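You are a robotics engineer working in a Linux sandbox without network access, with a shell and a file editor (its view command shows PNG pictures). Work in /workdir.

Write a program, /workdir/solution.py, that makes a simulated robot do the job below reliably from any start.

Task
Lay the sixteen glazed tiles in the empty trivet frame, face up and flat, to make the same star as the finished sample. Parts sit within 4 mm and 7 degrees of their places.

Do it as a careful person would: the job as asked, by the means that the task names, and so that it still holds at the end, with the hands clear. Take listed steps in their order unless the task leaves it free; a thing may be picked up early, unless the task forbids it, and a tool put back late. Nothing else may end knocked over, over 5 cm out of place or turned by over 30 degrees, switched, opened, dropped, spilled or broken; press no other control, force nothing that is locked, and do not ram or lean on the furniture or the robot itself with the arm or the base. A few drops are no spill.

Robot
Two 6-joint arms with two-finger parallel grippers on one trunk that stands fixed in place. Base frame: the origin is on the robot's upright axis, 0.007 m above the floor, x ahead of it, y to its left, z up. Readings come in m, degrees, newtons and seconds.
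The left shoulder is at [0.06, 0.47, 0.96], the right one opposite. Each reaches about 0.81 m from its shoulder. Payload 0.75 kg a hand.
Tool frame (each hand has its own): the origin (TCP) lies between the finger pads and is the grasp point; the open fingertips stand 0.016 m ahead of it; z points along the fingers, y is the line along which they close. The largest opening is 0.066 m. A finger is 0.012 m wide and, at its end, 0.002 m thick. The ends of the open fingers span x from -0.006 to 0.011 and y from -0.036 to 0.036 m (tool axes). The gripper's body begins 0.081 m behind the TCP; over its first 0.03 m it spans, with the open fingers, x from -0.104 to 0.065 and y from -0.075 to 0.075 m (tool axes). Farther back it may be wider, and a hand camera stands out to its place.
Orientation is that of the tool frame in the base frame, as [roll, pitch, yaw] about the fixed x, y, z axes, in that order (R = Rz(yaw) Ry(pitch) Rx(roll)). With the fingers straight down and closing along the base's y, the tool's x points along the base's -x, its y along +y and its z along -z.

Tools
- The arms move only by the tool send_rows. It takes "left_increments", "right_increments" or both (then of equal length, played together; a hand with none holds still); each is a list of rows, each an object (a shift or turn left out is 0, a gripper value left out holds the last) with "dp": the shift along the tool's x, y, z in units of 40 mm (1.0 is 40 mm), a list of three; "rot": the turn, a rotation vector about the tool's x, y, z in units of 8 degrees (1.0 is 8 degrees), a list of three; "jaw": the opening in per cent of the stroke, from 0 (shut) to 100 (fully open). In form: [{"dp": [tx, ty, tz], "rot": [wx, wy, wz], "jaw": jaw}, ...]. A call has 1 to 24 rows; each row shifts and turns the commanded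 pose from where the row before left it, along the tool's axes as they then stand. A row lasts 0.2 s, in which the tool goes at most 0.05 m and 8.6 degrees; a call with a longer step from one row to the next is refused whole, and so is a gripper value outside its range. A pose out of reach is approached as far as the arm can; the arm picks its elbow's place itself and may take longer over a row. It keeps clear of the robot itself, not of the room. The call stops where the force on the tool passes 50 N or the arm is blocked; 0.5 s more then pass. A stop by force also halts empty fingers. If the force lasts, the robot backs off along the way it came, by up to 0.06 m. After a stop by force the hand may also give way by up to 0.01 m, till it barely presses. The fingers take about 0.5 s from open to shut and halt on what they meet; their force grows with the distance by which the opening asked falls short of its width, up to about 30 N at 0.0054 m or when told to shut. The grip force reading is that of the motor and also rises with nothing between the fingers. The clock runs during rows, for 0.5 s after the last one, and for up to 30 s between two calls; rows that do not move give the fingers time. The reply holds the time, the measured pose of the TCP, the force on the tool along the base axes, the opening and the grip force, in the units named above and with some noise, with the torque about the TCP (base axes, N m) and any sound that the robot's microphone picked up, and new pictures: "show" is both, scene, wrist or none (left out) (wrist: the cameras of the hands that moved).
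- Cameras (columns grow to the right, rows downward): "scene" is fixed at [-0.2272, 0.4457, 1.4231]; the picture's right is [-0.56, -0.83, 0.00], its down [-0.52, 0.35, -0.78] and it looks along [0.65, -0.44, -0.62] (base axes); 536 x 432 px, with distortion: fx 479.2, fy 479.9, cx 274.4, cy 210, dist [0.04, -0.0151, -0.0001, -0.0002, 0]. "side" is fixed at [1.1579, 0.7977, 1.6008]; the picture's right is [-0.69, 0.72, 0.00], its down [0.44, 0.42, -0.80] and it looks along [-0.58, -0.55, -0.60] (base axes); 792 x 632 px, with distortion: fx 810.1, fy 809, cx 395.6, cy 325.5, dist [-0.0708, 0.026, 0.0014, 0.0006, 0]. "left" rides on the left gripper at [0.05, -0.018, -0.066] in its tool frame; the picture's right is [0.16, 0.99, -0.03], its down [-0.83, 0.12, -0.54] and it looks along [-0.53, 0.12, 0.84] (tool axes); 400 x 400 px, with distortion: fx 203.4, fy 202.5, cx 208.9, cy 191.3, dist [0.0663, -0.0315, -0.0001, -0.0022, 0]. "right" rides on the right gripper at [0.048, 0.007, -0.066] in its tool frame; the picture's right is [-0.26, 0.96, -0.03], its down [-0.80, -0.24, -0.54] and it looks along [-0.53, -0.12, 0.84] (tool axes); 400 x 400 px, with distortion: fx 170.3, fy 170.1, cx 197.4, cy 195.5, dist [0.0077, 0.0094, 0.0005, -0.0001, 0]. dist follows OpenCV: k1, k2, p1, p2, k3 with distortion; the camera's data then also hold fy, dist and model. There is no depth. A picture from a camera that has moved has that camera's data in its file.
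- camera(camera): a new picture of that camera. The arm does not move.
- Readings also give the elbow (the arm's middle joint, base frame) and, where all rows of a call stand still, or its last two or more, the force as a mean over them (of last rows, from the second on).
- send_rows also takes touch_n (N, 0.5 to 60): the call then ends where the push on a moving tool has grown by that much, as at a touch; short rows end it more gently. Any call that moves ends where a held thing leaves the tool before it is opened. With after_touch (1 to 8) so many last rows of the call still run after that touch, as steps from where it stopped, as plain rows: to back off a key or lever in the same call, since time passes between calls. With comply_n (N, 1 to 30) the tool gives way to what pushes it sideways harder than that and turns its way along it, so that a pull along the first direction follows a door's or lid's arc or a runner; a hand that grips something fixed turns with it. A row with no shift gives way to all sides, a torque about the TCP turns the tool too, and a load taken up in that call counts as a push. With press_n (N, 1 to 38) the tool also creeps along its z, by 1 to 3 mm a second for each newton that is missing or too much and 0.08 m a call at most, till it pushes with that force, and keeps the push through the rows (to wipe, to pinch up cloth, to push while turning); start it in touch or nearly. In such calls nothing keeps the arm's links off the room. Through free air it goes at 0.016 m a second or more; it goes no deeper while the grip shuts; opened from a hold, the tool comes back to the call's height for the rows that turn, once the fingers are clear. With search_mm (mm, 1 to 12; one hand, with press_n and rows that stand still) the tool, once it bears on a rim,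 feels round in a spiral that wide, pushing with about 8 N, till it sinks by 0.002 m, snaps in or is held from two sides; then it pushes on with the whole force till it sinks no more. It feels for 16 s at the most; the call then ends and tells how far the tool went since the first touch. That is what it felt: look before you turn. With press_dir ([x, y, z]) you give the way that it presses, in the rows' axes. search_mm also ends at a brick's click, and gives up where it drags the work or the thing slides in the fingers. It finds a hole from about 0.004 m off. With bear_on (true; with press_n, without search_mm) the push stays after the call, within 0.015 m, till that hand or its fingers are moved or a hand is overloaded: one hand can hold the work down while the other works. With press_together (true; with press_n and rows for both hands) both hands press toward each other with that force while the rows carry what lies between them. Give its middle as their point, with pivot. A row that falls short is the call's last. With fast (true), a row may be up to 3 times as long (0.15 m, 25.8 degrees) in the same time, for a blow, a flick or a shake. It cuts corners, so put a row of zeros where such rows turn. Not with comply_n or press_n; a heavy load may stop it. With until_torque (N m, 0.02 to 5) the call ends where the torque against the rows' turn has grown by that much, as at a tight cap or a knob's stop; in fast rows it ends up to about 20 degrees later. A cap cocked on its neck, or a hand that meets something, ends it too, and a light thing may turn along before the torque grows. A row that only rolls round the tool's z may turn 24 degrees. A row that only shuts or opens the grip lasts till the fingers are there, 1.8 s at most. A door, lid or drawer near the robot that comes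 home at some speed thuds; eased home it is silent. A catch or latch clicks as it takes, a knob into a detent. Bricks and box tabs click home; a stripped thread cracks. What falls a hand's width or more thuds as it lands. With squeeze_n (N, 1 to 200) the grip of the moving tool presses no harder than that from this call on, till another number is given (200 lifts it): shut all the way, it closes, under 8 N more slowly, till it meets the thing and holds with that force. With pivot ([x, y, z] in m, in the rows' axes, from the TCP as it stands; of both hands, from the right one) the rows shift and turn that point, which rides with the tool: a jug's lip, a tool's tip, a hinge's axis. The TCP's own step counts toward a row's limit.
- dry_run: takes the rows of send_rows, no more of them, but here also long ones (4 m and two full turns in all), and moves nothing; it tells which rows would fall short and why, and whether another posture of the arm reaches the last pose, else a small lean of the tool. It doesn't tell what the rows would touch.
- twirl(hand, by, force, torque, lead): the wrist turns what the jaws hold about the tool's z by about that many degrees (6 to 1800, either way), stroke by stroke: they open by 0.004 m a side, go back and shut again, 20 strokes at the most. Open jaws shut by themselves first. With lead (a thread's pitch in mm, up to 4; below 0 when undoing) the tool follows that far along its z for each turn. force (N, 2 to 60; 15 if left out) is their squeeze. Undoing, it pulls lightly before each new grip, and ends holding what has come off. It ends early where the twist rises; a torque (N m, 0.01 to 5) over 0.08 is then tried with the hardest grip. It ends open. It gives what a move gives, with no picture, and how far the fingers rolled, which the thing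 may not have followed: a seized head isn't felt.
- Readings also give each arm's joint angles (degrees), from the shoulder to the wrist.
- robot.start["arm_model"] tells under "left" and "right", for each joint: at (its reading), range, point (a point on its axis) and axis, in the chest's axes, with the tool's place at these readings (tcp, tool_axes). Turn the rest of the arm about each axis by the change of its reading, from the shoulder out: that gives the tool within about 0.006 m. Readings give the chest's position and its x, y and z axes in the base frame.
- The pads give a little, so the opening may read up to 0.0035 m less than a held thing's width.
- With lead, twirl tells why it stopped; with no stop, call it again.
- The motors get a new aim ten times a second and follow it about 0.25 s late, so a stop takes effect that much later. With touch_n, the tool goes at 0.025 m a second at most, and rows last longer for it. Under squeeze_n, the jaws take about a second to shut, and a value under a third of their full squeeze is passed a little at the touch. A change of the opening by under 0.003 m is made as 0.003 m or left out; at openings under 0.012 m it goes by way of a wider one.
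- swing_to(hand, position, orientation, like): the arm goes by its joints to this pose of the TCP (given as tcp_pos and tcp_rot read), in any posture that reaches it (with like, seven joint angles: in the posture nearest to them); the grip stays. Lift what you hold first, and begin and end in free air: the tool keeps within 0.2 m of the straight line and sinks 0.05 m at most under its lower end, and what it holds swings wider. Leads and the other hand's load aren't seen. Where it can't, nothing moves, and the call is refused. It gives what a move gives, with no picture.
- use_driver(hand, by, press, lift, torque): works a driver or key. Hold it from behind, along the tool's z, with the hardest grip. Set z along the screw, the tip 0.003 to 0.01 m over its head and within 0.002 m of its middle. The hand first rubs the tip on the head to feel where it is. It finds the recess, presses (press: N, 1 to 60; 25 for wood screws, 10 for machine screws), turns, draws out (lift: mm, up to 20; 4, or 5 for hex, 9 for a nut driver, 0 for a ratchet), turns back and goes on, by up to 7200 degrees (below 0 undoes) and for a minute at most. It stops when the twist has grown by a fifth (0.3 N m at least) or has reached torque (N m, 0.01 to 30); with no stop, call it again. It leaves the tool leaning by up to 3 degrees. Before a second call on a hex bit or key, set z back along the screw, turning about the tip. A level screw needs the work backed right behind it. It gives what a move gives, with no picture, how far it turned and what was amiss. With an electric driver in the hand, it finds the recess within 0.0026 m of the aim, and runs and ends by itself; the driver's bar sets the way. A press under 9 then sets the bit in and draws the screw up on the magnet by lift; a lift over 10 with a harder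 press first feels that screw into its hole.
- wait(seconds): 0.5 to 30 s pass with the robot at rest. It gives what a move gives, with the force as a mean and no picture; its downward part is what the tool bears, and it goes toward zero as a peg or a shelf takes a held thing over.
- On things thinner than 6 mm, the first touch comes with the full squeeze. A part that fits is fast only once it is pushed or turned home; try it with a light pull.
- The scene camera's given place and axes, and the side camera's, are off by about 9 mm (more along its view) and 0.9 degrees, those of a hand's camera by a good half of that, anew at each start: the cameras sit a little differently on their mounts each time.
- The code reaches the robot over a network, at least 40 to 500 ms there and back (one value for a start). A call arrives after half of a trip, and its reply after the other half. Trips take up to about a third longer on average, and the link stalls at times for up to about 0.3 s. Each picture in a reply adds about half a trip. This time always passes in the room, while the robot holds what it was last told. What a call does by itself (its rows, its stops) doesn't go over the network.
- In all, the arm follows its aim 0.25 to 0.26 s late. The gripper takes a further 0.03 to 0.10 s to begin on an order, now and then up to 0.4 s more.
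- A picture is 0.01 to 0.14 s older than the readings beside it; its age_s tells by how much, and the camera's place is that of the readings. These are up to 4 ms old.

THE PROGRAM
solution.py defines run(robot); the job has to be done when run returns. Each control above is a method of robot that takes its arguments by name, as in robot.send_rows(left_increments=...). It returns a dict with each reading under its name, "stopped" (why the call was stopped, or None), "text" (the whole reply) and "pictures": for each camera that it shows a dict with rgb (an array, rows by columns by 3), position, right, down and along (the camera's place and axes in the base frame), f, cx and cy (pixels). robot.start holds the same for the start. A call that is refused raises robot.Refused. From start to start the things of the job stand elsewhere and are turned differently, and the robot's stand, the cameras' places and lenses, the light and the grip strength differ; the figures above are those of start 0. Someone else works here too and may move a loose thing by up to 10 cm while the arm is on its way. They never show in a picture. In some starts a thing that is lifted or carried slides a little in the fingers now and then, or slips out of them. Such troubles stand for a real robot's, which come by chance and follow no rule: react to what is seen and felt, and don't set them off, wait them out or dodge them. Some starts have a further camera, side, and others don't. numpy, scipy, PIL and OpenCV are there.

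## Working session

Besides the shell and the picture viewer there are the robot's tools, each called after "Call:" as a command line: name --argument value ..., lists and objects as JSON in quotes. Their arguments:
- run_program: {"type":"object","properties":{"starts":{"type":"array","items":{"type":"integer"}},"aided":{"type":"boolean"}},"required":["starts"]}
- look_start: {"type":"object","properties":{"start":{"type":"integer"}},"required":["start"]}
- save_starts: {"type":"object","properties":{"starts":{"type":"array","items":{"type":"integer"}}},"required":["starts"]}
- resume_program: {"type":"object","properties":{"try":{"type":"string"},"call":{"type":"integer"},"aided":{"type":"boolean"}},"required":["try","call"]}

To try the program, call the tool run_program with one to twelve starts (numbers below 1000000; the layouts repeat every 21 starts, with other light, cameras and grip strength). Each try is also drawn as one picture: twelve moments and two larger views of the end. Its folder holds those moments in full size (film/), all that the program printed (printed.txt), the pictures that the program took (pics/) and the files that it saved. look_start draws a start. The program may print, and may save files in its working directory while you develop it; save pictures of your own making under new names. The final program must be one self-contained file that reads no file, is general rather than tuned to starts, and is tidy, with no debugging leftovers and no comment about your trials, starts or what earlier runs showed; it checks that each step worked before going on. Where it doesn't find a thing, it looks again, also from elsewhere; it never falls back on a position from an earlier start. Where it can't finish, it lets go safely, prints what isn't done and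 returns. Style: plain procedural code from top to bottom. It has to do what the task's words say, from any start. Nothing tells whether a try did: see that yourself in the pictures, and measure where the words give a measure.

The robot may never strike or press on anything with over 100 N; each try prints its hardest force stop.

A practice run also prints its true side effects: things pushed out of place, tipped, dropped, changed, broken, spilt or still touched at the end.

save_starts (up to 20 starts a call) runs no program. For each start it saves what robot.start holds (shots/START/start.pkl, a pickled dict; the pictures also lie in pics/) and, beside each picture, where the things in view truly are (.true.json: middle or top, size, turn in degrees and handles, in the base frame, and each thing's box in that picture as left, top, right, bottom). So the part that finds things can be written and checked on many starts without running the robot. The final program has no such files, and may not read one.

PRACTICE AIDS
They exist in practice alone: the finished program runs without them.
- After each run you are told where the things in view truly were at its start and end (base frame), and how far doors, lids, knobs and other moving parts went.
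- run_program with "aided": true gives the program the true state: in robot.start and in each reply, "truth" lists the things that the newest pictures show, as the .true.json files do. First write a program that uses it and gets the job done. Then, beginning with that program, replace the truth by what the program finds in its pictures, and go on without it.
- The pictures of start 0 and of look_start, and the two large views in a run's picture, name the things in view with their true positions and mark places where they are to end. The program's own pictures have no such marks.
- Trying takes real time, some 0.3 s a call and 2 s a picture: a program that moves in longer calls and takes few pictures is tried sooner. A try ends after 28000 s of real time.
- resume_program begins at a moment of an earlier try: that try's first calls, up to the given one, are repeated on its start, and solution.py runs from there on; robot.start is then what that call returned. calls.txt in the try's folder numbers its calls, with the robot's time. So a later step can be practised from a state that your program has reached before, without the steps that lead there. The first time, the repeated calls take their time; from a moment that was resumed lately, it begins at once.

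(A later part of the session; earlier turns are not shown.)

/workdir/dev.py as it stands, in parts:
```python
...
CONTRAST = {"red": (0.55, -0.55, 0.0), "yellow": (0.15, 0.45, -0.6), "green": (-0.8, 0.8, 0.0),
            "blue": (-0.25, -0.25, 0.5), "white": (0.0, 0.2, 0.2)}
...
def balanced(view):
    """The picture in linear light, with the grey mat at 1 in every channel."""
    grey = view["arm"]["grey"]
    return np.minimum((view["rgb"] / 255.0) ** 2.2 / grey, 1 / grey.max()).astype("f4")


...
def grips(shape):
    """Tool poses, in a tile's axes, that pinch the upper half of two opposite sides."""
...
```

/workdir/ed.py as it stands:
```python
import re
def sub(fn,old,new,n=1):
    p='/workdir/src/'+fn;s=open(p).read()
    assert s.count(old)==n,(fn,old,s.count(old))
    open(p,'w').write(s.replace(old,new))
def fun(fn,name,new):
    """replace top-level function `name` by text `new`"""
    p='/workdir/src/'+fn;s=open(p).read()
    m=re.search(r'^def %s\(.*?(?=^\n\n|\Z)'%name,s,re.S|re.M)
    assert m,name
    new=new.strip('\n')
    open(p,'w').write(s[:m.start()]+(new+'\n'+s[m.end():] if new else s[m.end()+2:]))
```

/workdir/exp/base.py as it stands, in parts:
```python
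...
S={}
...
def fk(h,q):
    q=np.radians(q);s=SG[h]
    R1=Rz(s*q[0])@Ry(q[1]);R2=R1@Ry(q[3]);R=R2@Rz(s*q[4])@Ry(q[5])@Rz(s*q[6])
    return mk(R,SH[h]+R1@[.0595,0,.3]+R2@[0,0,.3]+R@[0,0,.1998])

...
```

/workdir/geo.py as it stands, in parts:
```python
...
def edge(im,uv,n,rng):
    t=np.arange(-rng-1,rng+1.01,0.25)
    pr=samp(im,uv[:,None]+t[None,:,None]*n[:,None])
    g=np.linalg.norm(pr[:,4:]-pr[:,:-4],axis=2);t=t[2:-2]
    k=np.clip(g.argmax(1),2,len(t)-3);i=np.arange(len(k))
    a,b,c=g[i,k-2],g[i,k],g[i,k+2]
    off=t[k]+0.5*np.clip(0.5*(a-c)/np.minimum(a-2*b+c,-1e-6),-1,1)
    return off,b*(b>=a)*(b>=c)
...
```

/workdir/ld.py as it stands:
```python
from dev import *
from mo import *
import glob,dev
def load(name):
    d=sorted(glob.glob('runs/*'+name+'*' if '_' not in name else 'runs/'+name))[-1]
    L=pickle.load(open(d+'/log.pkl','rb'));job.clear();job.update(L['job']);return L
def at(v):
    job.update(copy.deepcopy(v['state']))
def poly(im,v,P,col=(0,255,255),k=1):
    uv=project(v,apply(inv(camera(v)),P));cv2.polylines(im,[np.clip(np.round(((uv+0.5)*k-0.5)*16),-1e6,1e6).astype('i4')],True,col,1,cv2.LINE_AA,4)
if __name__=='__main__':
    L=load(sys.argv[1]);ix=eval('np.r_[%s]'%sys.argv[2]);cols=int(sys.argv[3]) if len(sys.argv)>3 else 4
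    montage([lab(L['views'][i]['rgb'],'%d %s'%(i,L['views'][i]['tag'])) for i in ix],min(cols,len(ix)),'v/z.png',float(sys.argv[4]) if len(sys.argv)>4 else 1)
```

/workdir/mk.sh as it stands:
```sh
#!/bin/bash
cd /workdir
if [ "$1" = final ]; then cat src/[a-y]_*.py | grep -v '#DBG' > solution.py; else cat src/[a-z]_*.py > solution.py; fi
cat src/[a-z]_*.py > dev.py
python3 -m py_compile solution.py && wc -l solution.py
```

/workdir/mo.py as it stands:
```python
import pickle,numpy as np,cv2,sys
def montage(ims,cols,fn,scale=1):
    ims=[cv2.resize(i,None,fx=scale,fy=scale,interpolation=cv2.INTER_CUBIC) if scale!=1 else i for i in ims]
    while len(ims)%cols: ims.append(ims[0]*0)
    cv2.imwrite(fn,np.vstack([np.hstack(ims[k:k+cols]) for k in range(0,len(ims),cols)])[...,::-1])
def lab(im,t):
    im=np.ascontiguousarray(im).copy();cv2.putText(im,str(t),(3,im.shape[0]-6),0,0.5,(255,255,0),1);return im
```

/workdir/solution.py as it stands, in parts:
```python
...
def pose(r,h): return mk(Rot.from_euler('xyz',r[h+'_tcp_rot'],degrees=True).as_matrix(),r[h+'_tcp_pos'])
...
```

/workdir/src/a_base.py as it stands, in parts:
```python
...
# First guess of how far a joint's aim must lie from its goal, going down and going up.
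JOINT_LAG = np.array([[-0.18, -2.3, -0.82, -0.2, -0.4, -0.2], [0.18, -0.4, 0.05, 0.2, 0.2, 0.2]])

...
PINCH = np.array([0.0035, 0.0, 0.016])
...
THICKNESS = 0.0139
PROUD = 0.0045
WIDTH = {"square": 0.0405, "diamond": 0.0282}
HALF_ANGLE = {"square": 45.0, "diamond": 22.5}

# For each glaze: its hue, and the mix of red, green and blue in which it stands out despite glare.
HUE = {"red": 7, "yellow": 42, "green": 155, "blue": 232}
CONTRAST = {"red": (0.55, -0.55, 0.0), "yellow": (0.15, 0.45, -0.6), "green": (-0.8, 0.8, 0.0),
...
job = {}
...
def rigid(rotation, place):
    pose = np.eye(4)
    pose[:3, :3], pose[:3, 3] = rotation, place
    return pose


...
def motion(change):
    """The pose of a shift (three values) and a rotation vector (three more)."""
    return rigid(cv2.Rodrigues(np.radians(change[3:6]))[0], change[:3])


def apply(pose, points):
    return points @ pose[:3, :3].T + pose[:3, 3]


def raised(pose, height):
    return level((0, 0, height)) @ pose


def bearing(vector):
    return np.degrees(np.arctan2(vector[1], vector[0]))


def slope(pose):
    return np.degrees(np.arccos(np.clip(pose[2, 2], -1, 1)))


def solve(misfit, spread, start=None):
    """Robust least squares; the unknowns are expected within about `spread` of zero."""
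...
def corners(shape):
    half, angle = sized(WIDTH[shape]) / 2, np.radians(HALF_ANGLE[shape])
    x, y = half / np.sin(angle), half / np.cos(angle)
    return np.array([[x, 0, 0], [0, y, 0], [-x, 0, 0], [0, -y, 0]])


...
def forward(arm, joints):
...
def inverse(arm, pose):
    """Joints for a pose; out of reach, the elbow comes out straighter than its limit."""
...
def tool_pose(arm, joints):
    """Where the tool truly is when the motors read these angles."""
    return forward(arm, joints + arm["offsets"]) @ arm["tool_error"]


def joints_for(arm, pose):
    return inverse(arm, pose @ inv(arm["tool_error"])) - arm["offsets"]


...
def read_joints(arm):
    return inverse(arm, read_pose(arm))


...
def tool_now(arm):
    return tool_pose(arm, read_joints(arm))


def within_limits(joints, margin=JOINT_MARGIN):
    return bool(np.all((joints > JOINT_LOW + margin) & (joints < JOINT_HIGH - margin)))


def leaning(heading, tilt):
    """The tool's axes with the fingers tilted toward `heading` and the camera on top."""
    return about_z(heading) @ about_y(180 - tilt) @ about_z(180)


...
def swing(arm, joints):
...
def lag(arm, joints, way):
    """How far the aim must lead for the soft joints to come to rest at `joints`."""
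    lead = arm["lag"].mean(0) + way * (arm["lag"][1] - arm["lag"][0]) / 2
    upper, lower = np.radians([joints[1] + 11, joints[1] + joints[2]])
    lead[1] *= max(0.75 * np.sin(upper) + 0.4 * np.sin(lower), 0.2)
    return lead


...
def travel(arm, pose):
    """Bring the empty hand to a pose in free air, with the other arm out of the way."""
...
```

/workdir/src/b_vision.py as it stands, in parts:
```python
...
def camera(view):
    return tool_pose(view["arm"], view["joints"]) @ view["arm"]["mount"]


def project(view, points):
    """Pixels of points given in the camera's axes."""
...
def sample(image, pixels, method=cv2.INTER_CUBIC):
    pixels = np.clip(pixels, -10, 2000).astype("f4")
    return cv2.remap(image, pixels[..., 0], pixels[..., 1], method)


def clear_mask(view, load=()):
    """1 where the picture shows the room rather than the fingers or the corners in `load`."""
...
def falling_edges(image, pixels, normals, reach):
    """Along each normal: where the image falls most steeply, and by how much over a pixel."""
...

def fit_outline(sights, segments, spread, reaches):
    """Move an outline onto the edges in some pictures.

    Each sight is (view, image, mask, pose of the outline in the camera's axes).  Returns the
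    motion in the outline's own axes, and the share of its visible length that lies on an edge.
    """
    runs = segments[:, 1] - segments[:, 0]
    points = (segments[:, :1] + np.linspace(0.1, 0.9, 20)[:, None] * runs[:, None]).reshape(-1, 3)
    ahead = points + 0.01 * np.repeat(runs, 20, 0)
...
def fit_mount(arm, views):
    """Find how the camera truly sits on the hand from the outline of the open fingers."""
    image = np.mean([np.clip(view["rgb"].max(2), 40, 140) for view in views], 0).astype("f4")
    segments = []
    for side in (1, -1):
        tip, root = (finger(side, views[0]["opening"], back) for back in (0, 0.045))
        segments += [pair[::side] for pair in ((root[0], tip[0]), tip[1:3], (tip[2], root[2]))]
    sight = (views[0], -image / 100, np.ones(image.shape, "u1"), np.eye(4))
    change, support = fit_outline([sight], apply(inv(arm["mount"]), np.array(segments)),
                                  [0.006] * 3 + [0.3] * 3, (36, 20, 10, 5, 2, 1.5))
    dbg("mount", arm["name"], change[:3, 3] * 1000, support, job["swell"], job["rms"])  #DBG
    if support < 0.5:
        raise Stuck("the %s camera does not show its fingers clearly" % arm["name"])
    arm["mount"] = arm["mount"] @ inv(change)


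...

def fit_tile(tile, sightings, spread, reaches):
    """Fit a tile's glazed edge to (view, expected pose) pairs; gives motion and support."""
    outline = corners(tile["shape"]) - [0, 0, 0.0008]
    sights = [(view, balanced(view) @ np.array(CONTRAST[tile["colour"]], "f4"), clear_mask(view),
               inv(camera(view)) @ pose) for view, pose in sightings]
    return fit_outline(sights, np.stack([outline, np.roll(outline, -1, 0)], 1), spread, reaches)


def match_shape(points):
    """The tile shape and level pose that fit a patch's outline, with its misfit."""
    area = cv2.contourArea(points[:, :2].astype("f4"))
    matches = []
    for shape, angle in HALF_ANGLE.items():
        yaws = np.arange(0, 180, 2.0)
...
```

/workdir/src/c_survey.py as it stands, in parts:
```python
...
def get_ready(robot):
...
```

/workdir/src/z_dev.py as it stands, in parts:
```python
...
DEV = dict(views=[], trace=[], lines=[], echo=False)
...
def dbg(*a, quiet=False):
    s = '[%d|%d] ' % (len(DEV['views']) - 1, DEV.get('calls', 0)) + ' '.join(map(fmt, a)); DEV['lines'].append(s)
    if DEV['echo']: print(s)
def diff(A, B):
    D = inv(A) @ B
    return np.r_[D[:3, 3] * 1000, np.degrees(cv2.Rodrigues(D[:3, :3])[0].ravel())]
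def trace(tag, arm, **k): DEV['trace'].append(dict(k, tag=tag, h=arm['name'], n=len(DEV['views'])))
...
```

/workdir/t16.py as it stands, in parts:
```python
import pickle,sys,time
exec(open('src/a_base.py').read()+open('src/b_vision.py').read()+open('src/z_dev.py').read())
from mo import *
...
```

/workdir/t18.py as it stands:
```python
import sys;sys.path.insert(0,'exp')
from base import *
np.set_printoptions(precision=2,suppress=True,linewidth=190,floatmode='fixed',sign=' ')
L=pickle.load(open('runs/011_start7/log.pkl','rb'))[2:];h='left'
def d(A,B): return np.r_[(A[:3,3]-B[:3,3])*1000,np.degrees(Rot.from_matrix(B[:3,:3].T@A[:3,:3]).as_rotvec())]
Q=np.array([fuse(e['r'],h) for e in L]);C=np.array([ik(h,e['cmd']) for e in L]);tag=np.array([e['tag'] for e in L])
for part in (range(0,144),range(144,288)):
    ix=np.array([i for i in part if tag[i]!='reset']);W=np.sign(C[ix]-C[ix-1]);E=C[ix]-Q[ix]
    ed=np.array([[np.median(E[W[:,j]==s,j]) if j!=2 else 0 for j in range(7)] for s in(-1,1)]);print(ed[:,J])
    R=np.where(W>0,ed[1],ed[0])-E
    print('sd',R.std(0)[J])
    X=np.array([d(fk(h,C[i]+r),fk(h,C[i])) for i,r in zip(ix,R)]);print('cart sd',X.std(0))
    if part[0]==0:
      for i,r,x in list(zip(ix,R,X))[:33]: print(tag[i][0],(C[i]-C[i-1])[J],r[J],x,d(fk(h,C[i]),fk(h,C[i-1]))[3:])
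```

```bash
cd /workdir && cat > t19.py <<'E'
exec(open('t18.py').read().split('for part')[0])
IX=[];RR=[]
for part in (range(0,144),range(144,288)):
    ix=np.array([i for i in part if tag[i]!='reset']);W=np.sign(C[ix]-C[ix-1]);E=C[ix]-Q[ix]
    ed=np.array([[np.median(E[W[:,j]==s,j]) if j!=2 else 0 for j in range(7)] for s in(-1,1)])
    IX+=list(ix);RR+=list(np.where(W>0,ed[1],ed[0])-E)
IX=np.array(IX);RR=np.array(RR);big=np.abs(C[IX]-C[IX-1]).max(1)>.2;IX=IX[big];RR=RR[big];print(len(IX))
A=np.array([fk(h,C[i]) for i in IX]);B=np.array([fk(h,C[i]+r) for i,r in zip(IX,RR)])
P=np.array([fk(h,C[i-1]) for i in IX]);N=np.array([fk(h,Q[i-1]) for i in IX])
def per(n,x,e,lo,hi):
    for k in range(x.shape[1]):
        f=np.linspace(1/hi,1/lo,20000);ee=e[:,k]-e[:,k].mean();c=np.abs(np.exp(2j*np.pi*f[:,None]*x[:,k])@ee)/len(ee)/ee.std()*2**.5
        print(n,k,'sd %.3f best grid %.4f corr %.2f'%(ee.std(),1/f[c.argmax()],c.max()))
per('pos',A[:,:3,3]*1000,(B-A)[:,:3,3]*1000,.3,5)
eu=lambda T:Rot.from_matrix(T[:,:3,:3]).as_euler('xyz',degrees=True)
per('eul',eu(A),(eu(B)-eu(A)+180)%360-180,.1,2)
per('q',C[IX][:,J],RR[:,J],.05,2)
X=np.array([d(b,a) for a,b in zip(A,B)])
print('norms',np.percentile(np.linalg.norm(X[:,:3],axis=1),[5,25,50,75,95,100]),np.percentile(np.linalg.norm(X[:,3:],axis=1),[5,25,50,75,95,100]))
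for nm,Z in (('prev',P),('now',N)):
    D=np.array([d(z,a) for a,z in zip(A,Z)]);print(nm,[round(np.corrcoef(np.sign(D[:,k]),X[:,k])[0,1],2) for k in range(6)])
print(np.corrcoef(RR[:,J].T))
print('lag1',[round(np.corrcoef(X[1:,k],X[:-1,k])[0,1],2) for k in range(6)])
E
python3 t19.py; sed -n 5,8p runs/011_start7/calls.txt
```

```text
189
pos 0 sd 0.488 best grid 0.4646 corr 0.29
pos 1 sd 0.513 best grid 0.5184 corr 0.31
pos 2 sd 0.622 best grid 1.0113 corr 0.34
eul 0 sd 0.155 best grid 0.4858 corr 0.22
eul 1 sd 0.152 best grid 0.1407 corr 0.27
eul 2 sd 0.151 best grid 0.2239 corr 0.30
q 0 sd 0.073 best grid 0.3875 corr 0.28
q 1 sd 0.106 best grid 0.3058 corr 0.30
q 2 sd 0.188 best grid 0.0711 corr 0.32
q 3 sd 0.162 best grid 0.0712 corr 0.33
q 4 sd 0.199 best grid 0.1577 corr 0.31
q 5 sd 0.169 best grid 0.1544 corr 0.31
norms [ 0.31  0.54  0.79  1.12  1.48  2.50] [ 0.10  0.16  0.22  0.28  0.39  0.56]
prev [np.float64(-0.16), np.float64(-0.16), np.float64(0.3), np.float64(0.18), np.float64(0.16), np.float64(-0.03)]
now [np.float64(-0.17), np.float64(-0.11), np.float64(0.28), np.float64(0.02), np.float64(0.07), np.float64(-0.02)]
[[ 1.00 -0.04  0.03 -0.68 -0.07  0.52]
 [-0.04  1.00 -0.84  0.08  0.75 -0.11]
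 [ 0.03 -0.84  1.00 -0.06 -0.81  0.11]
 [-0.68  0.08 -0.06  1.00  0.09 -0.58]
 [-0.07  0.75 -0.81  0.09  1.00 -0.12]
 [ 0.52 -0.11  0.11 -0.58 -0.12  1.00]]
lag1 [np.float64(0.11), np.float64(0.14), np.float64(0.3), np.float64(-0.07), np.float64(0.15), np.float64(0.06)]
5 8.0 s swing_to
6 8.8 s swing_to
7 9.7 s swing_to
8 10.5 s swing_to
```

```bash
cd /workdir && cat > t20.py <<'E'
exec(open('t19.py').read().split("per('pos'")[0])
for r in range(3): per('R%d'%r,A[:,r,:3],(B-A)[:,r,:3],.002,.04)
qa=Rot.from_matrix(A[:,:3,:3]).as_quat(canonical=True);qb=Rot.from_matrix(B[:,:3,:3]).as_quat(canonical=True)
per('quat',qa,qb-qa,.001,.02)
ra=Rot.from_matrix(A[:,:3,:3]).as_rotvec();per('rv',ra,Rot.from_matrix(B[:,:3,:3]).as_rotvec()-ra,.002,.04)
E
python3 t20.py
```

```text
189
R0 0 sd 0.002 best grid 0.0023 corr 0.28
R0 1 sd 0.001 best grid 0.0104 corr 0.34
R0 2 sd 0.002 best grid 0.0034 corr 0.26
R1 0 sd 0.002 best grid 0.0030 corr 0.24
R1 1 sd 0.002 best grid 0.0041 corr 0.25
R1 2 sd 0.002 best grid 0.0052 corr 0.24
R2 0 sd 0.002 best grid 0.0022 corr 0.22
R2 1 sd 0.002 best grid 0.0032 corr 0.25
R2 2 sd 0.001 best grid 0.0153 corr 0.22
quat 0 sd 0.001 best grid 0.0022 corr 0.29
quat 1 sd 0.001 best grid 0.0034 corr 0.30
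quat 2 sd 0.001 best grid 0.0013 corr 0.24
quat 3 sd 0.001 best grid 0.0013 corr 0.29
rv 0 sd 0.003 best grid 0.0059 corr 0.28
rv 1 sd 0.003 best grid 0.0022 corr 0.27
rv 2 sd 0.004 best grid 0.0041 corr 0.31
```

```bash
cd /workdir && python3 - <<'E'
from ed import *
sub('a_base.py','[[-0.18, -2.3, -0.82, -0.2, -0.4, -0.2], [0.18, -0.4, 0.05, 0.2, 0.2, 0.2]]','[[-0.16, -2.3, -0.8, -0.18, -0.27, -0.17], [0.17, -0.4, -0.12, 0.18, 0.2, 0.2]]')
fun('a_base.py','step','''
def step(arm, pose):
    """A short, straight move through free air that allows for the joints' sag and friction."""
    now, goal = read_joints(arm), joints_for(arm, pose)
    way = np.clip((goal - now) / 0.2, -1, 1)
    taut = now + lag(arm, now, 0.6 * way)
    if np.max((taut - arm["aim"]) * way) > 0.9:
        swing(arm, taut)
    swing(arm, goal + lag(arm, goal, way))
    arm["bias"] = np.clip(goal - read_joints(arm), -0.6, 0.6)
    trace("step", arm, now=now, goal=goal, way=way, miss=goal - read_joints(arm), aim=arm["aim"], err=(tool_now(arm) - pose)[:3, 3])  #DBG
    arm["lag"] += 0.08 * arm["bias"] * np.array([way == -1, way == 1])
''')
fun('a_base.py','settle','''
def miss(arm, joints, pose):
    """The way from the fingertips at these joint angles to those of a pose."""
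    return apply(pose, PINCH) - apply(tool_pose(arm, joints), PINCH)


def creep(arm, pose):
    """A fine move of the fingertips that only shifts the aim; gives the way still left."""
    now, aim = read_joints(arm), forward(arm, arm["aim"])
    low, high = (lag(arm, now, way) + arm["bias"] for way in (-1, 1))
    for _ in range(80):
        joints = inverse(arm, aim)
        rest = np.clip(now, joints - high, joints - low)
        aim[:3, 3] += 0.5 * miss(arm, rest, pose)
    swing(arm, joints)
    arm["bias"] = np.clip(arm["bias"] + 0.8 * (rest - read_joints(arm)), -0.6, 0.6)
    trace("creep", arm, now=now, goal=rest, way=0, miss=rest - read_joints(arm), aim=arm["aim"], err=-miss(arm, read_joints(arm), pose), rot=diff(pose, tool_now(arm))[3:])  #DBG
    return miss(arm, read_joints(arm), pose)


def settle(arm, pose, tolerance):
    """Come down onto a pose from just above it till the fingertips are that close."""
    step(arm, raised(pose, 0.007))
    for height in (0.003, 0.0015, 0.001, 0.0005, 0):
        if norm(creep(arm, raised(pose, height))[:2]) < tolerance and height < 0.002:
            return
''')
E
cat > exp/e7.py <<'E'
def run(robot):
    get_ready(robot);rng=np.random.default_rng(0)
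    for arm in job['arms']:
        n=0
        while n<14:
            p=np.array([rng.uniform(.4,.56),rng.uniform(-.07,.07),.83]);hd=bearing(p-arm['shoulder'])+(1 if n<7 else -1)*rng.uniform(10,60)
            P=rigid(leaning(hd,rng.uniform(12,36)),p)
            if not within_limits(joints_for(arm,P)): continue
            n+=1
            travel(arm,raised(P,.03));step(arm,raised(P,.014))
            settle(arm,P,.0004);a=miss(arm,read_joints(arm),P)
            b=creep(arm,raised(P,-.003));c=creep(arm,raised(P,-.007))
            dbg(a*1000,b*1000,c*1000,diff(P,tool_now(arm))[3:]);DEV.setdefault('E',[]).append(np.r_[a,b,c]*1000)
    print(np.sqrt(np.mean(np.square(DEV['E']),0)),[a['lag'] for a in job['arms']])
E
cat src/[a-d]_*.py exp/e7.py src/z_dev.py > solution.py
```

```text
(no output)
```

Call:
run_program --starts '[7]' --aided true

```text
start 7: the program ran to its end; ended at 273 s after 302 calls; force stops 0; side effects: none; picture: runs/012_start7/film.png
truly, at the start (base frame, m): empty trivet frame middle [0.458, 0.0, 0.766], turned -84.0 degrees; green square tile middle [0.402, -0.264, 0.764], turned -20.0 degrees; red square tile middle [0.321, -0.221, 0.764], turned -171.0 degrees; green square tile middle [0.581, 0.234, 0.764], turned -163.0 degrees; yellow square tile middle [0.395, 0.172, 0.764], turned 5.0 degrees; green square tile middle [0.588, -0.18, 0.764], turned -152.0 degrees; red square tile middle [0.493, -0.186, 0.764], turned 111.0 degrees; green square tile middle [0.666, 0.234, 0.764], turned 6.0 degrees; yellow square tile middle [0.495, 0.23, 0.764], turned -11.0 degrees; blue diamond tile middle [0.439, 0.26, 0.764], turned 29.0 degrees; white diamond tile middle [0.478, -0.265, 0.764], turned 158.0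 degrees; blue diamond tile middle [0.656, 0.126, 0.764], turned 158.0 degrees; white diamond tile middle [0.429, -0.167, 0.764], turned 26.0 degrees; blue diamond tile middle [0.548, -0.306, 0.764], turned -128.0 degrees; white diamond tile middle [0.486, 0.164, 0.764], turned 139.0 degrees; blue diamond tile middle [0.364, -0.138, 0.764], turned -10.0 degrees
truly, at the end (base frame, m): empty trivet frame middle [0.458, 0.0, 0.766], turned -84.0 degrees; green square tile middle [0.402, -0.264, 0.764], turned -20.0 degrees; red square tile middle [0.321, -0.221, 0.764], turned -171.0 degrees; green square tile middle [0.581, 0.234, 0.764], turned -163.0 degrees; yellow square tile middle [0.395, 0.172, 0.764], turned 5.0 degrees; green square tile middle [0.588, -0.18, 0.764], turned -152.0 degrees; red square tile middle [0.493, -0.186, 0.764], turned 111.0 degrees; green square tile middle [0.666, 0.234, 0.764], turned 6.0 degrees; yellow square tile middle [0.495, 0.23, 0.764], turned -11.0 degrees; blue diamond tile middle [0.439, 0.26, 0.764], turned 29.0 degrees; white diamond tile middle [0.478, -0.265, 0.764], turned 158.0 degrees; blue diamond tile middle [0.656, 0.126, 0.764], turned 158.0 degrees; white diamond tile middle [0.429, -0.167, 0.764], turned 26.0 degrees; blue diamond tile middle [0.548, -0.306, 0.764], turned -128.0 degrees; white diamond tile middle [0.486, 0.164, 0.764], turned 139.0 degrees; blue diamond tile middle [0.364, -0.138, 0.764], turned -10.0 degrees
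[0.4  0.38 1.17 0.5  0.36 0.71 0.45 0.47 0.81] [array([[-0.16, -2.3 , -0.8 , -0.26, -0.38, -0.15],
       [ 0.17, -0.4 , -0.02,  0.25,  0.2 ,  0.2 ]]), array([[-0.15, -2.3 , -0.8 , -0.25, -0.16, -0.24],
       [ 0.15, -0.3 , -0.27,  0.34,  0.2 ,  0.17]])]
real 230 s, cpu 2 s, 0 views
```

```bash
cd /workdir && d=$(ls -d runs/* | tail -1) && cat $d/dbg.txt
```

```text
[-1|21] [-0.23  0.27 -1.36] [0.05 0.08 0.42] [0.45 0.37 0.82] [-0.29 -0.11 -0.01]
[-1|32] [0.33 0.62 0.62] [0.03 0.16 0.82] [-0.23 -0.29 -0.5 ] [-0.    0.03  0.02]
[-1|40] [ 0.03  0.25 -1.71] [0.05 0.14 0.01] [ 0.35 -0.56  0.11] [-0.23 -0.03 -0.33]
[-1|51] [ 1.04 -0.12  2.34] [-0.61  0.54 -2.09] [ 0.54 -0.69  1.84] [ 0.27 -0.23  0.35]
[-1|61] [ 0.34  0.17 -1.28] [-0.15  0.42  0.24] [0.14 0.54 0.01] [-0.05 -0.05  0.42]
[-1|72] [0.03 0.3  0.54] [ 0.29  0.47 -0.47] [ 0.75 -0.25  0.51] [ 0.04 -0.09  0.43]
[-1|84] [ 0.12  0.87 -0.54] [-1.12  0.05  0.1 ] [-0.05 -0.62  0.6 ] [-0.11  0.55 -0.56]
[-1|96] [-0.5  -0.08 -0.08] [-0.4   0.27 -0.39] [0.4  0.19 0.79] [ 0.09  0.06 -0.29]
[-1|108] [-0.05 -0.6   0.75] [-0.35 -0.33  0.37] [-0.51  0.16 -0.12] [-0.23 -0.65  0.14]
[-1|116] [-0.13  0.03 -1.74] [-0.86  0.4  -0.73] [ 0.14 -0.4   0.17] [ 0.19  0.17 -0.38]
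[-1|124] [-0.08 -0.38 -1.19] [-0.87 -0.02 -0.05] [-1.01  0.08 -0.8 ] [-0.01 -0.01 -0.14]
[-1|135] [-0.4   0.35 -1.49] [0.16 0.36 1.21] [ 0.05  1.02 -1.15] [-0.08 -0.25  0.27]
[-1|145] [-0.18 -0.3  -0.47] [ 0.55  0.22 -0.48] [ 0.72 -0.6  -0.07] [-0.2  -0.21 -0.01]
[-1|155] [-1.24  0.1  -0.59] [-0.22  0.69  0.02] [0.91 0.21 0.41] [ 0.15 -0.04  0.35]
[-1|170] [0.26 0.15 0.71] [ 0.12 -0.37 -0.61] [ 0.17  0.03 -0.11] [ 0.06  0.04 -0.27]
[-1|179] [-0.11 -0.29 -2.02] [-0.44  0.38 -0.24] [-0.12  0.35  0.34] [-0.25 -0.17 -0.07]
[-1|190] [0.39 0.19 0.83] [-0.07 -0.17 -0.81] [ 0.82 -0.48  0.29] [-0.24  0.07  0.2 ]
[-1|200] [ 0.36 -0.27  0.21] [-0.77 -0.71 -1.41] [0.31 0.9  2.02] [-0.1  -0.07  0.28]
[-1|209] [ 0.06 -0.08 -1.37] [0.04 0.39 0.21] [ 0.48 -0.01  0.63] [ 0.02 -0.14  0.29]
[-1|220] [ 0.09  0.06 -0.97] [-0.38 -0.31  0.05] [-0.31 -0.15  0.03] [-0.3  -0.16  0.29]
[-1|228] [-0.17 -0.31 -2.47] [-0.05 -0.23 -0.5 ] [-0.27 -0.33  0.1 ] [-0.2   0.46 -0.15]
[-1|240] [ 0.01 -0.62 -0.54] [0.61 0.07 1.36] [-0.42 -0.2  -0.87] [ 0.29 -0.28 -0.4 ]
[-1|250] [ 0.02  0.05 -0.67] [-0.37  0.33  0.23] [-0.14  0.08 -1.05] [-0.53 -0.31  0.07]
[-1|260] [-0.35  0.03 -0.67] [-0.58  0.59  0.82] [-0.01  0.35  0.4 ] [0.05 0.01 0.32]
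[-1|271] [-0.15 -0.93 -0.98] [ 0.55  0.03 -0.08] [0.02 0.57 0.1 ] [ 0.21 -0.02 -0.03]
[-1|281] [-0.1  -0.33 -0.65] [ 0.36  0.1  -0.08] [-0.23  0.28  0.02] [ 0.33 -0.1  -0.06]
[-1|291] [-0.27 -0.07 -0.31] [-0.67 -0.43  0.21] [-0.17 -0.4  -1.13] [ 0.1  -0.34 -0.32]
[-1|302] [-0.72  0.34 -0.86] [-0.64  0.2  -0.19] [0.26 0.9  1.61] [-0.09 -0.06 -0.02]
```

```bash
cd /workdir && ./mk.sh && python3 - <<'E'
from ld import *
L=load('010');ims=[];S=[]
for i,c,(u,v) in ((24,'red',(180,145)),(25,'red',(180,145)),(27,'red',(205,145)),(37,'green',(200,145)),(100,'blue',(200,165))):
    V=L['views'][i];sl=np.s_[v-80:v+80,u-80:u+80]
    ims.append(V['rgb'][sl]);s=balanced(V)@np.array(CONTRAST[c]);S.append(np.repeat(np.clip(s[sl]*130+50,0,255).astype('u1')[...,None],3,2))
montage(ims+S,5,'v/z.png',2.2)
E
```

```text
1073 solution.py
```

View /workdir/v/z.png

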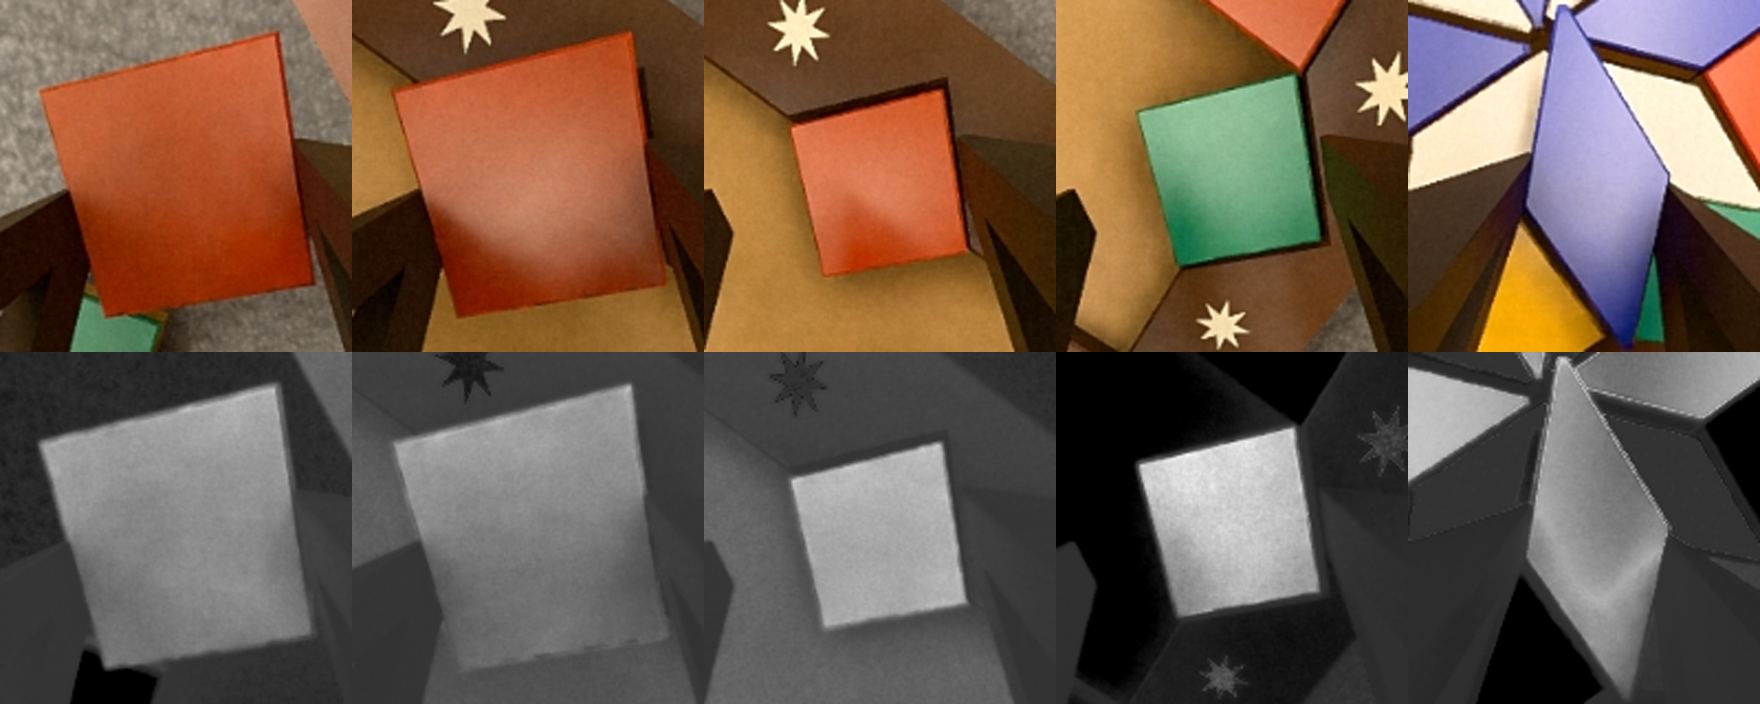

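```bash
cd /workdir && python3 - <<'E'
from ed import *
fun('b_vision.py','fit_outline','''
def fit_outline(sights, spread, reaches):
    """Move an outline onto the edges in some pictures.

    Each sight is (view, image, mask, pose in the camera's axes, line segments).  Returns the
    motion in the outline's own axes, and the share of its visible length that lies on an edge.
    """
    def misfit(change):
        return np.concatenate([
            ((project(view, apply(pose @ motion(change), points)) - found) * normals).sum(1)
            for view, pose, points, found, normals in edges]) + change[6]

    change, shares = np.zeros(7), np.linspace(0.1, 0.9, 20)[:, None, None]
    for reach in reaches:
        edges, visible = [], 0
        for view, image, mask, pose, segments in sights:
            points, ahead = (np.vstack(segments[:, 0] * (1 - share) + segments[:, 1] * share)
                             for share in (shares, shares + 0.01))
            pixels = project(view, apply(pose @ motion(change), points))
            along = project(view, apply(pose @ motion(change), ahead)) - pixels
            normals = along[:, ::-1] * [-1, 1] / (norm(along, axis=1)[:, None] + 1e-9)
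            found, fall = falling_edges(image, pixels, normals, reach)
            seen = sample(mask, pixels[None], cv2.INTER_NEAREST)[0] > 0
            good = seen & (fall > 0.03)
            edges.append((view, pose, points[good], found[good], normals[good]))
            visible += seen.sum()
        change = solve(lambda values: misfit(values) * 2 / reach, np.r_[spread, 0.5], change)
    job["swell"], job["rms"] = change[6], np.sqrt(np.mean(np.r_[0, np.minimum(misfit(change) ** 2, 1)]))  #DBG
    return motion(change), np.sum(np.abs(misfit(change)) < 1) / max(visible, 0.6 * len(points))
''')
sub('b_vision.py','''    sight = (views[0], -image / 100, np.ones(image.shape, "u1"), np.eye(4))
    change, support = fit_outline([sight], apply(inv(arm["mount"]), np.array(segments)),
                                  [0.006] * 3 + [0.3] * 3, (36, 20, 10, 5, 2, 1.5))''','''    sight = (views[0], -image / 100, np.ones(image.shape, "u1"), np.eye(4),
             apply(inv(arm["mount"]), np.array(segments)))
    change, support = fit_outline([sight], [0.006] * 3 + [0.3] * 3, (36, 20, 10, 5, 2, 1))''')
fun('b_vision.py','fit_tile','''
def fit_tile(tile, sightings, spread, reaches):
    """Fit a tile's glazed edge to (view, expected pose) pairs; gives motion and support."""
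    outline, sights = corners(tile["shape"]), []
    for view, pose in sightings:
        pose = inv(camera(view)) @ pose
        sides = np.stack([outline, np.roll(outline, -1, 0)], 1)
        facing = np.cross(sides[:, 1] - outline, inv(pose)[:3, 3] - outline)[:, 2] < 0
        sides[:, :, 2] -= np.where(facing, GLAZE_DEPTH, BEVEL)[:, None]
        image = (balanced(view) + EPS) ** POW / POW @ np.array(CONTRAST[tile["colour"]], "f4")
        sights.append((view, image, clear_mask(view), pose, sides))
    return fit_outline(sights, spread, reaches)
''')
sub('a_base.py','PROUD = 0.0045\n','PROUD = 0.0045\nBEVEL = 0.0007\nGLAZE_DEPTH = 0.002\nPOW = 1\nEPS = 0\n')
E
./mk.sh; cat > t21.py <<'E'
from ld import *
import re
L=load('010');V=L['views'];T=[]
for l in L['lines']:
    m=re.search(r"MOVE \w+ \('(\w+)', '(\w+)'\) slot (\d+).*tilt ([\d.]+)",l)
    if m: cur=dict(shape=m[1],colour=m[2],slot=int(m[3]),tilt=float(m[4]),held=[])
    if 'held' in l: cur['held'].append(int(l[1:l.index('|')]))
    if 'LAID' in l: cur['laid']=int(l[1:l.index('|')]);T.append(cur)
for t in T:
    v=V[t['held'][0]];G=[g for g in grips(t['shape']) if abs(180-slope(g)-t['tilt'])<1][:2]
    t['grip']=max(G,key=lambda g:fit_tile(t,[(v,tool_pose(v['arm'],v['joints'])@inv(g))],(.003,.003,.0005,2,2,2),(8,4,2,1.5))[1])
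FR={i:V[i+1]['state']['frame'] for i in range(22,len(V)-1)}
for dev.POW,dev.EPS,dev.GLAZE_DEPTH in eval(sys.argv[1]):
    R={};
    for t in T:
        o=[]
        for i in t['held']:
            v=V[i];c,s=fit_tile(t,[(v,tool_pose(v['arm'],v['joints'])@inv(t['grip']))],(.003,.003,.0005,2,2,2),(8,4,2,1.5));o.append(np.r_[diff(np.eye(4),c),s,job['swell'],job['rms']])
        o=np.array(o);p=[]
        for u in T[:-1]:
            if u['laid']>=t['laid'] and (u['slot']%2==t['slot']%2) and u['laid']<t['laid']+16:
                v=V[u['laid']];P=FR[u['laid']]@L['job']['laid'][t['slot']]
                if sample(clear_mask(v),project(v,apply(inv(camera(v))@P,.9*corners(t['shape'])))[None],0).all():
                    c,s=fit_tile(t,[(v,P)],(.003,.003,.0003,.2,.2,2),(3,2,1.5));p.append(np.r_[diff(np.eye(4),c)[[0,1,5]],s,job['swell'],job['rms']])
        p=np.array(p)
        R.setdefault(t['colour'],[]).append(np.r_[o.std(0,ddof=1)[[0,1,3,4,5]],o.mean(0)[6:],np.r_[p.std(0,ddof=1)[:3],p.mean(0)[3:]] if len(p)>1 else [np.nan]*6])
    print(dev.POW,dev.EPS,dev.GLAZE_DEPTH)
    for c,r in R.items(): r=np.nanmean(r,0);print('  ',c.ljust(6),r[:5],r[5:8],'|',r[8:11],r[11:])
E
python3 -W ignore t21.py '[(1,0,.0008),(.45,0,.002),(.45,0,.0012),(.1,.1,.002),(.1,.03,.0025)]'
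```

```text
1079 solution.py
1 0 0.0008
   red    [0.37 0.59 1.14 0.68 0.38] [ 0.78 -0.3   0.43] | [0.06 0.12 0.22] [ 0.98 -0.58  0.29]
   green  [0.07 0.17 0.8  0.78 0.16] [ 0.91 -0.3   0.36] | [nan nan nan] [nan nan nan]
   yellow [0.06 0.13 0.41 0.47 0.09] [ 0.99 -0.44  0.3 ] | [nan nan nan] [nan nan nan]
   white  [0.18 0.05 0.27 0.48 0.1 ] [ 0.97 -0.27  0.31] | [0.35 0.79 0.11] [ 1.   -0.26  0.18]
   blue   [0.36 0.19 0.92 0.78 0.25] [ 0.9  -0.42  0.36] | [0.27 0.12 0.31] [ 1.   -0.67  0.17]
0.45 0 0.002
   red    [0.09 0.19 0.73 1.31 0.08] [ 0.87 -0.31  0.21] | [0.27 0.18 0.15] [0.99 0.12 0.21]
   green  [0.07 0.12 0.49 0.78 0.12] [1.   0.06 0.25] | [nan nan nan] [nan nan nan]
   yellow [0.08 0.07 0.57 0.23 0.13] [ 0.98 -0.03  0.28] | [nan nan nan] [nan nan nan]
   white  [0.14 0.07 0.36 0.37 0.08] [ 0.97 -0.13  0.28] | [0.39 0.79 0.14] [ 1.   -0.16  0.16]
   blue   [0.19 0.1  0.28 0.45 0.17] [ 0.96 -0.12  0.35] | [0.08 0.06 0.14] [ 1.   -0.21  0.2 ]
0.45 0 0.0012
   red    [0.09 0.19 0.73 1.31 0.08] [ 0.87 -0.31  0.21] | [0.43 0.25 0.14] [0.99 0.2  0.22]
   green  [0.07 0.12 0.49 0.78 0.12] [1.   0.06 0.25] | [nan nan nan] [nan nan nan]
   yellow [0.08 0.07 0.57 0.24 0.12] [ 0.98 -0.02  0.28] | [nan nan nan] [nan nan nan]
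   white  [0.14 0.07 0.36 0.36 0.07] [ 0.97 -0.1   0.29] | [0.38 0.79 0.07] [ 1.   -0.1   0.15]
   blue   [0.21 0.11 0.27 0.44 0.16] [ 0.95 -0.11  0.36] | [0.15 0.11 0.17] [ 1.   -0.15  0.2 ]
0.1 0.1 0.002
   red    [0.12 0.18 0.51 1.26 0.1 ] [ 0.85 -0.27  0.24] | [0.2  0.16 0.08] [1.   0.2  0.19]
   green  [0.04 0.07 0.28 0.37 0.13] [1.   0.14 0.24] | [nan nan nan] [nan nan nan]
   yellow [0.09 0.07 0.68 0.26 0.07] [0.98 0.03 0.3 ] | [nan nan nan] [nan nan nan]
   white  [0.15 0.07 0.32 0.43 0.09] [ 0.97 -0.08  0.28] | [0.4  0.79 0.12] [ 1.   -0.09  0.15]
   blue   [0.21 0.08 0.25 0.45 0.09] [ 0.98 -0.13  0.29] | [0.1  0.07 0.09] [1.   0.06 0.17]
0.1 0.03 0.0025
   red    [0.15 0.18 0.41 1.67 0.17] [ 0.87 -0.23  0.26] | [0.17 0.11 0.16] [0.99 0.36 0.25]
   green  [0.09 0.1  0.36 0.62 0.16] [1.   0.16 0.24] | [nan nan nan] [nan nan nan]
   yellow [0.13 0.12 1.13 0.42 0.2 ] [0.95 0.07 0.37] | [nan nan nan] [nan nan nan]
   white  [0.14 0.07 0.38 0.4  0.08] [ 0.97 -0.06  0.28] | [0.41 0.78 0.19] [ 1.   -0.07  0.16]
   blue   [0.23 0.11 0.4  0.64 0.08] [ 0.98 -0.09  0.27] | [0.18 0.04 0.06] [1.   0.3  0.14]
```

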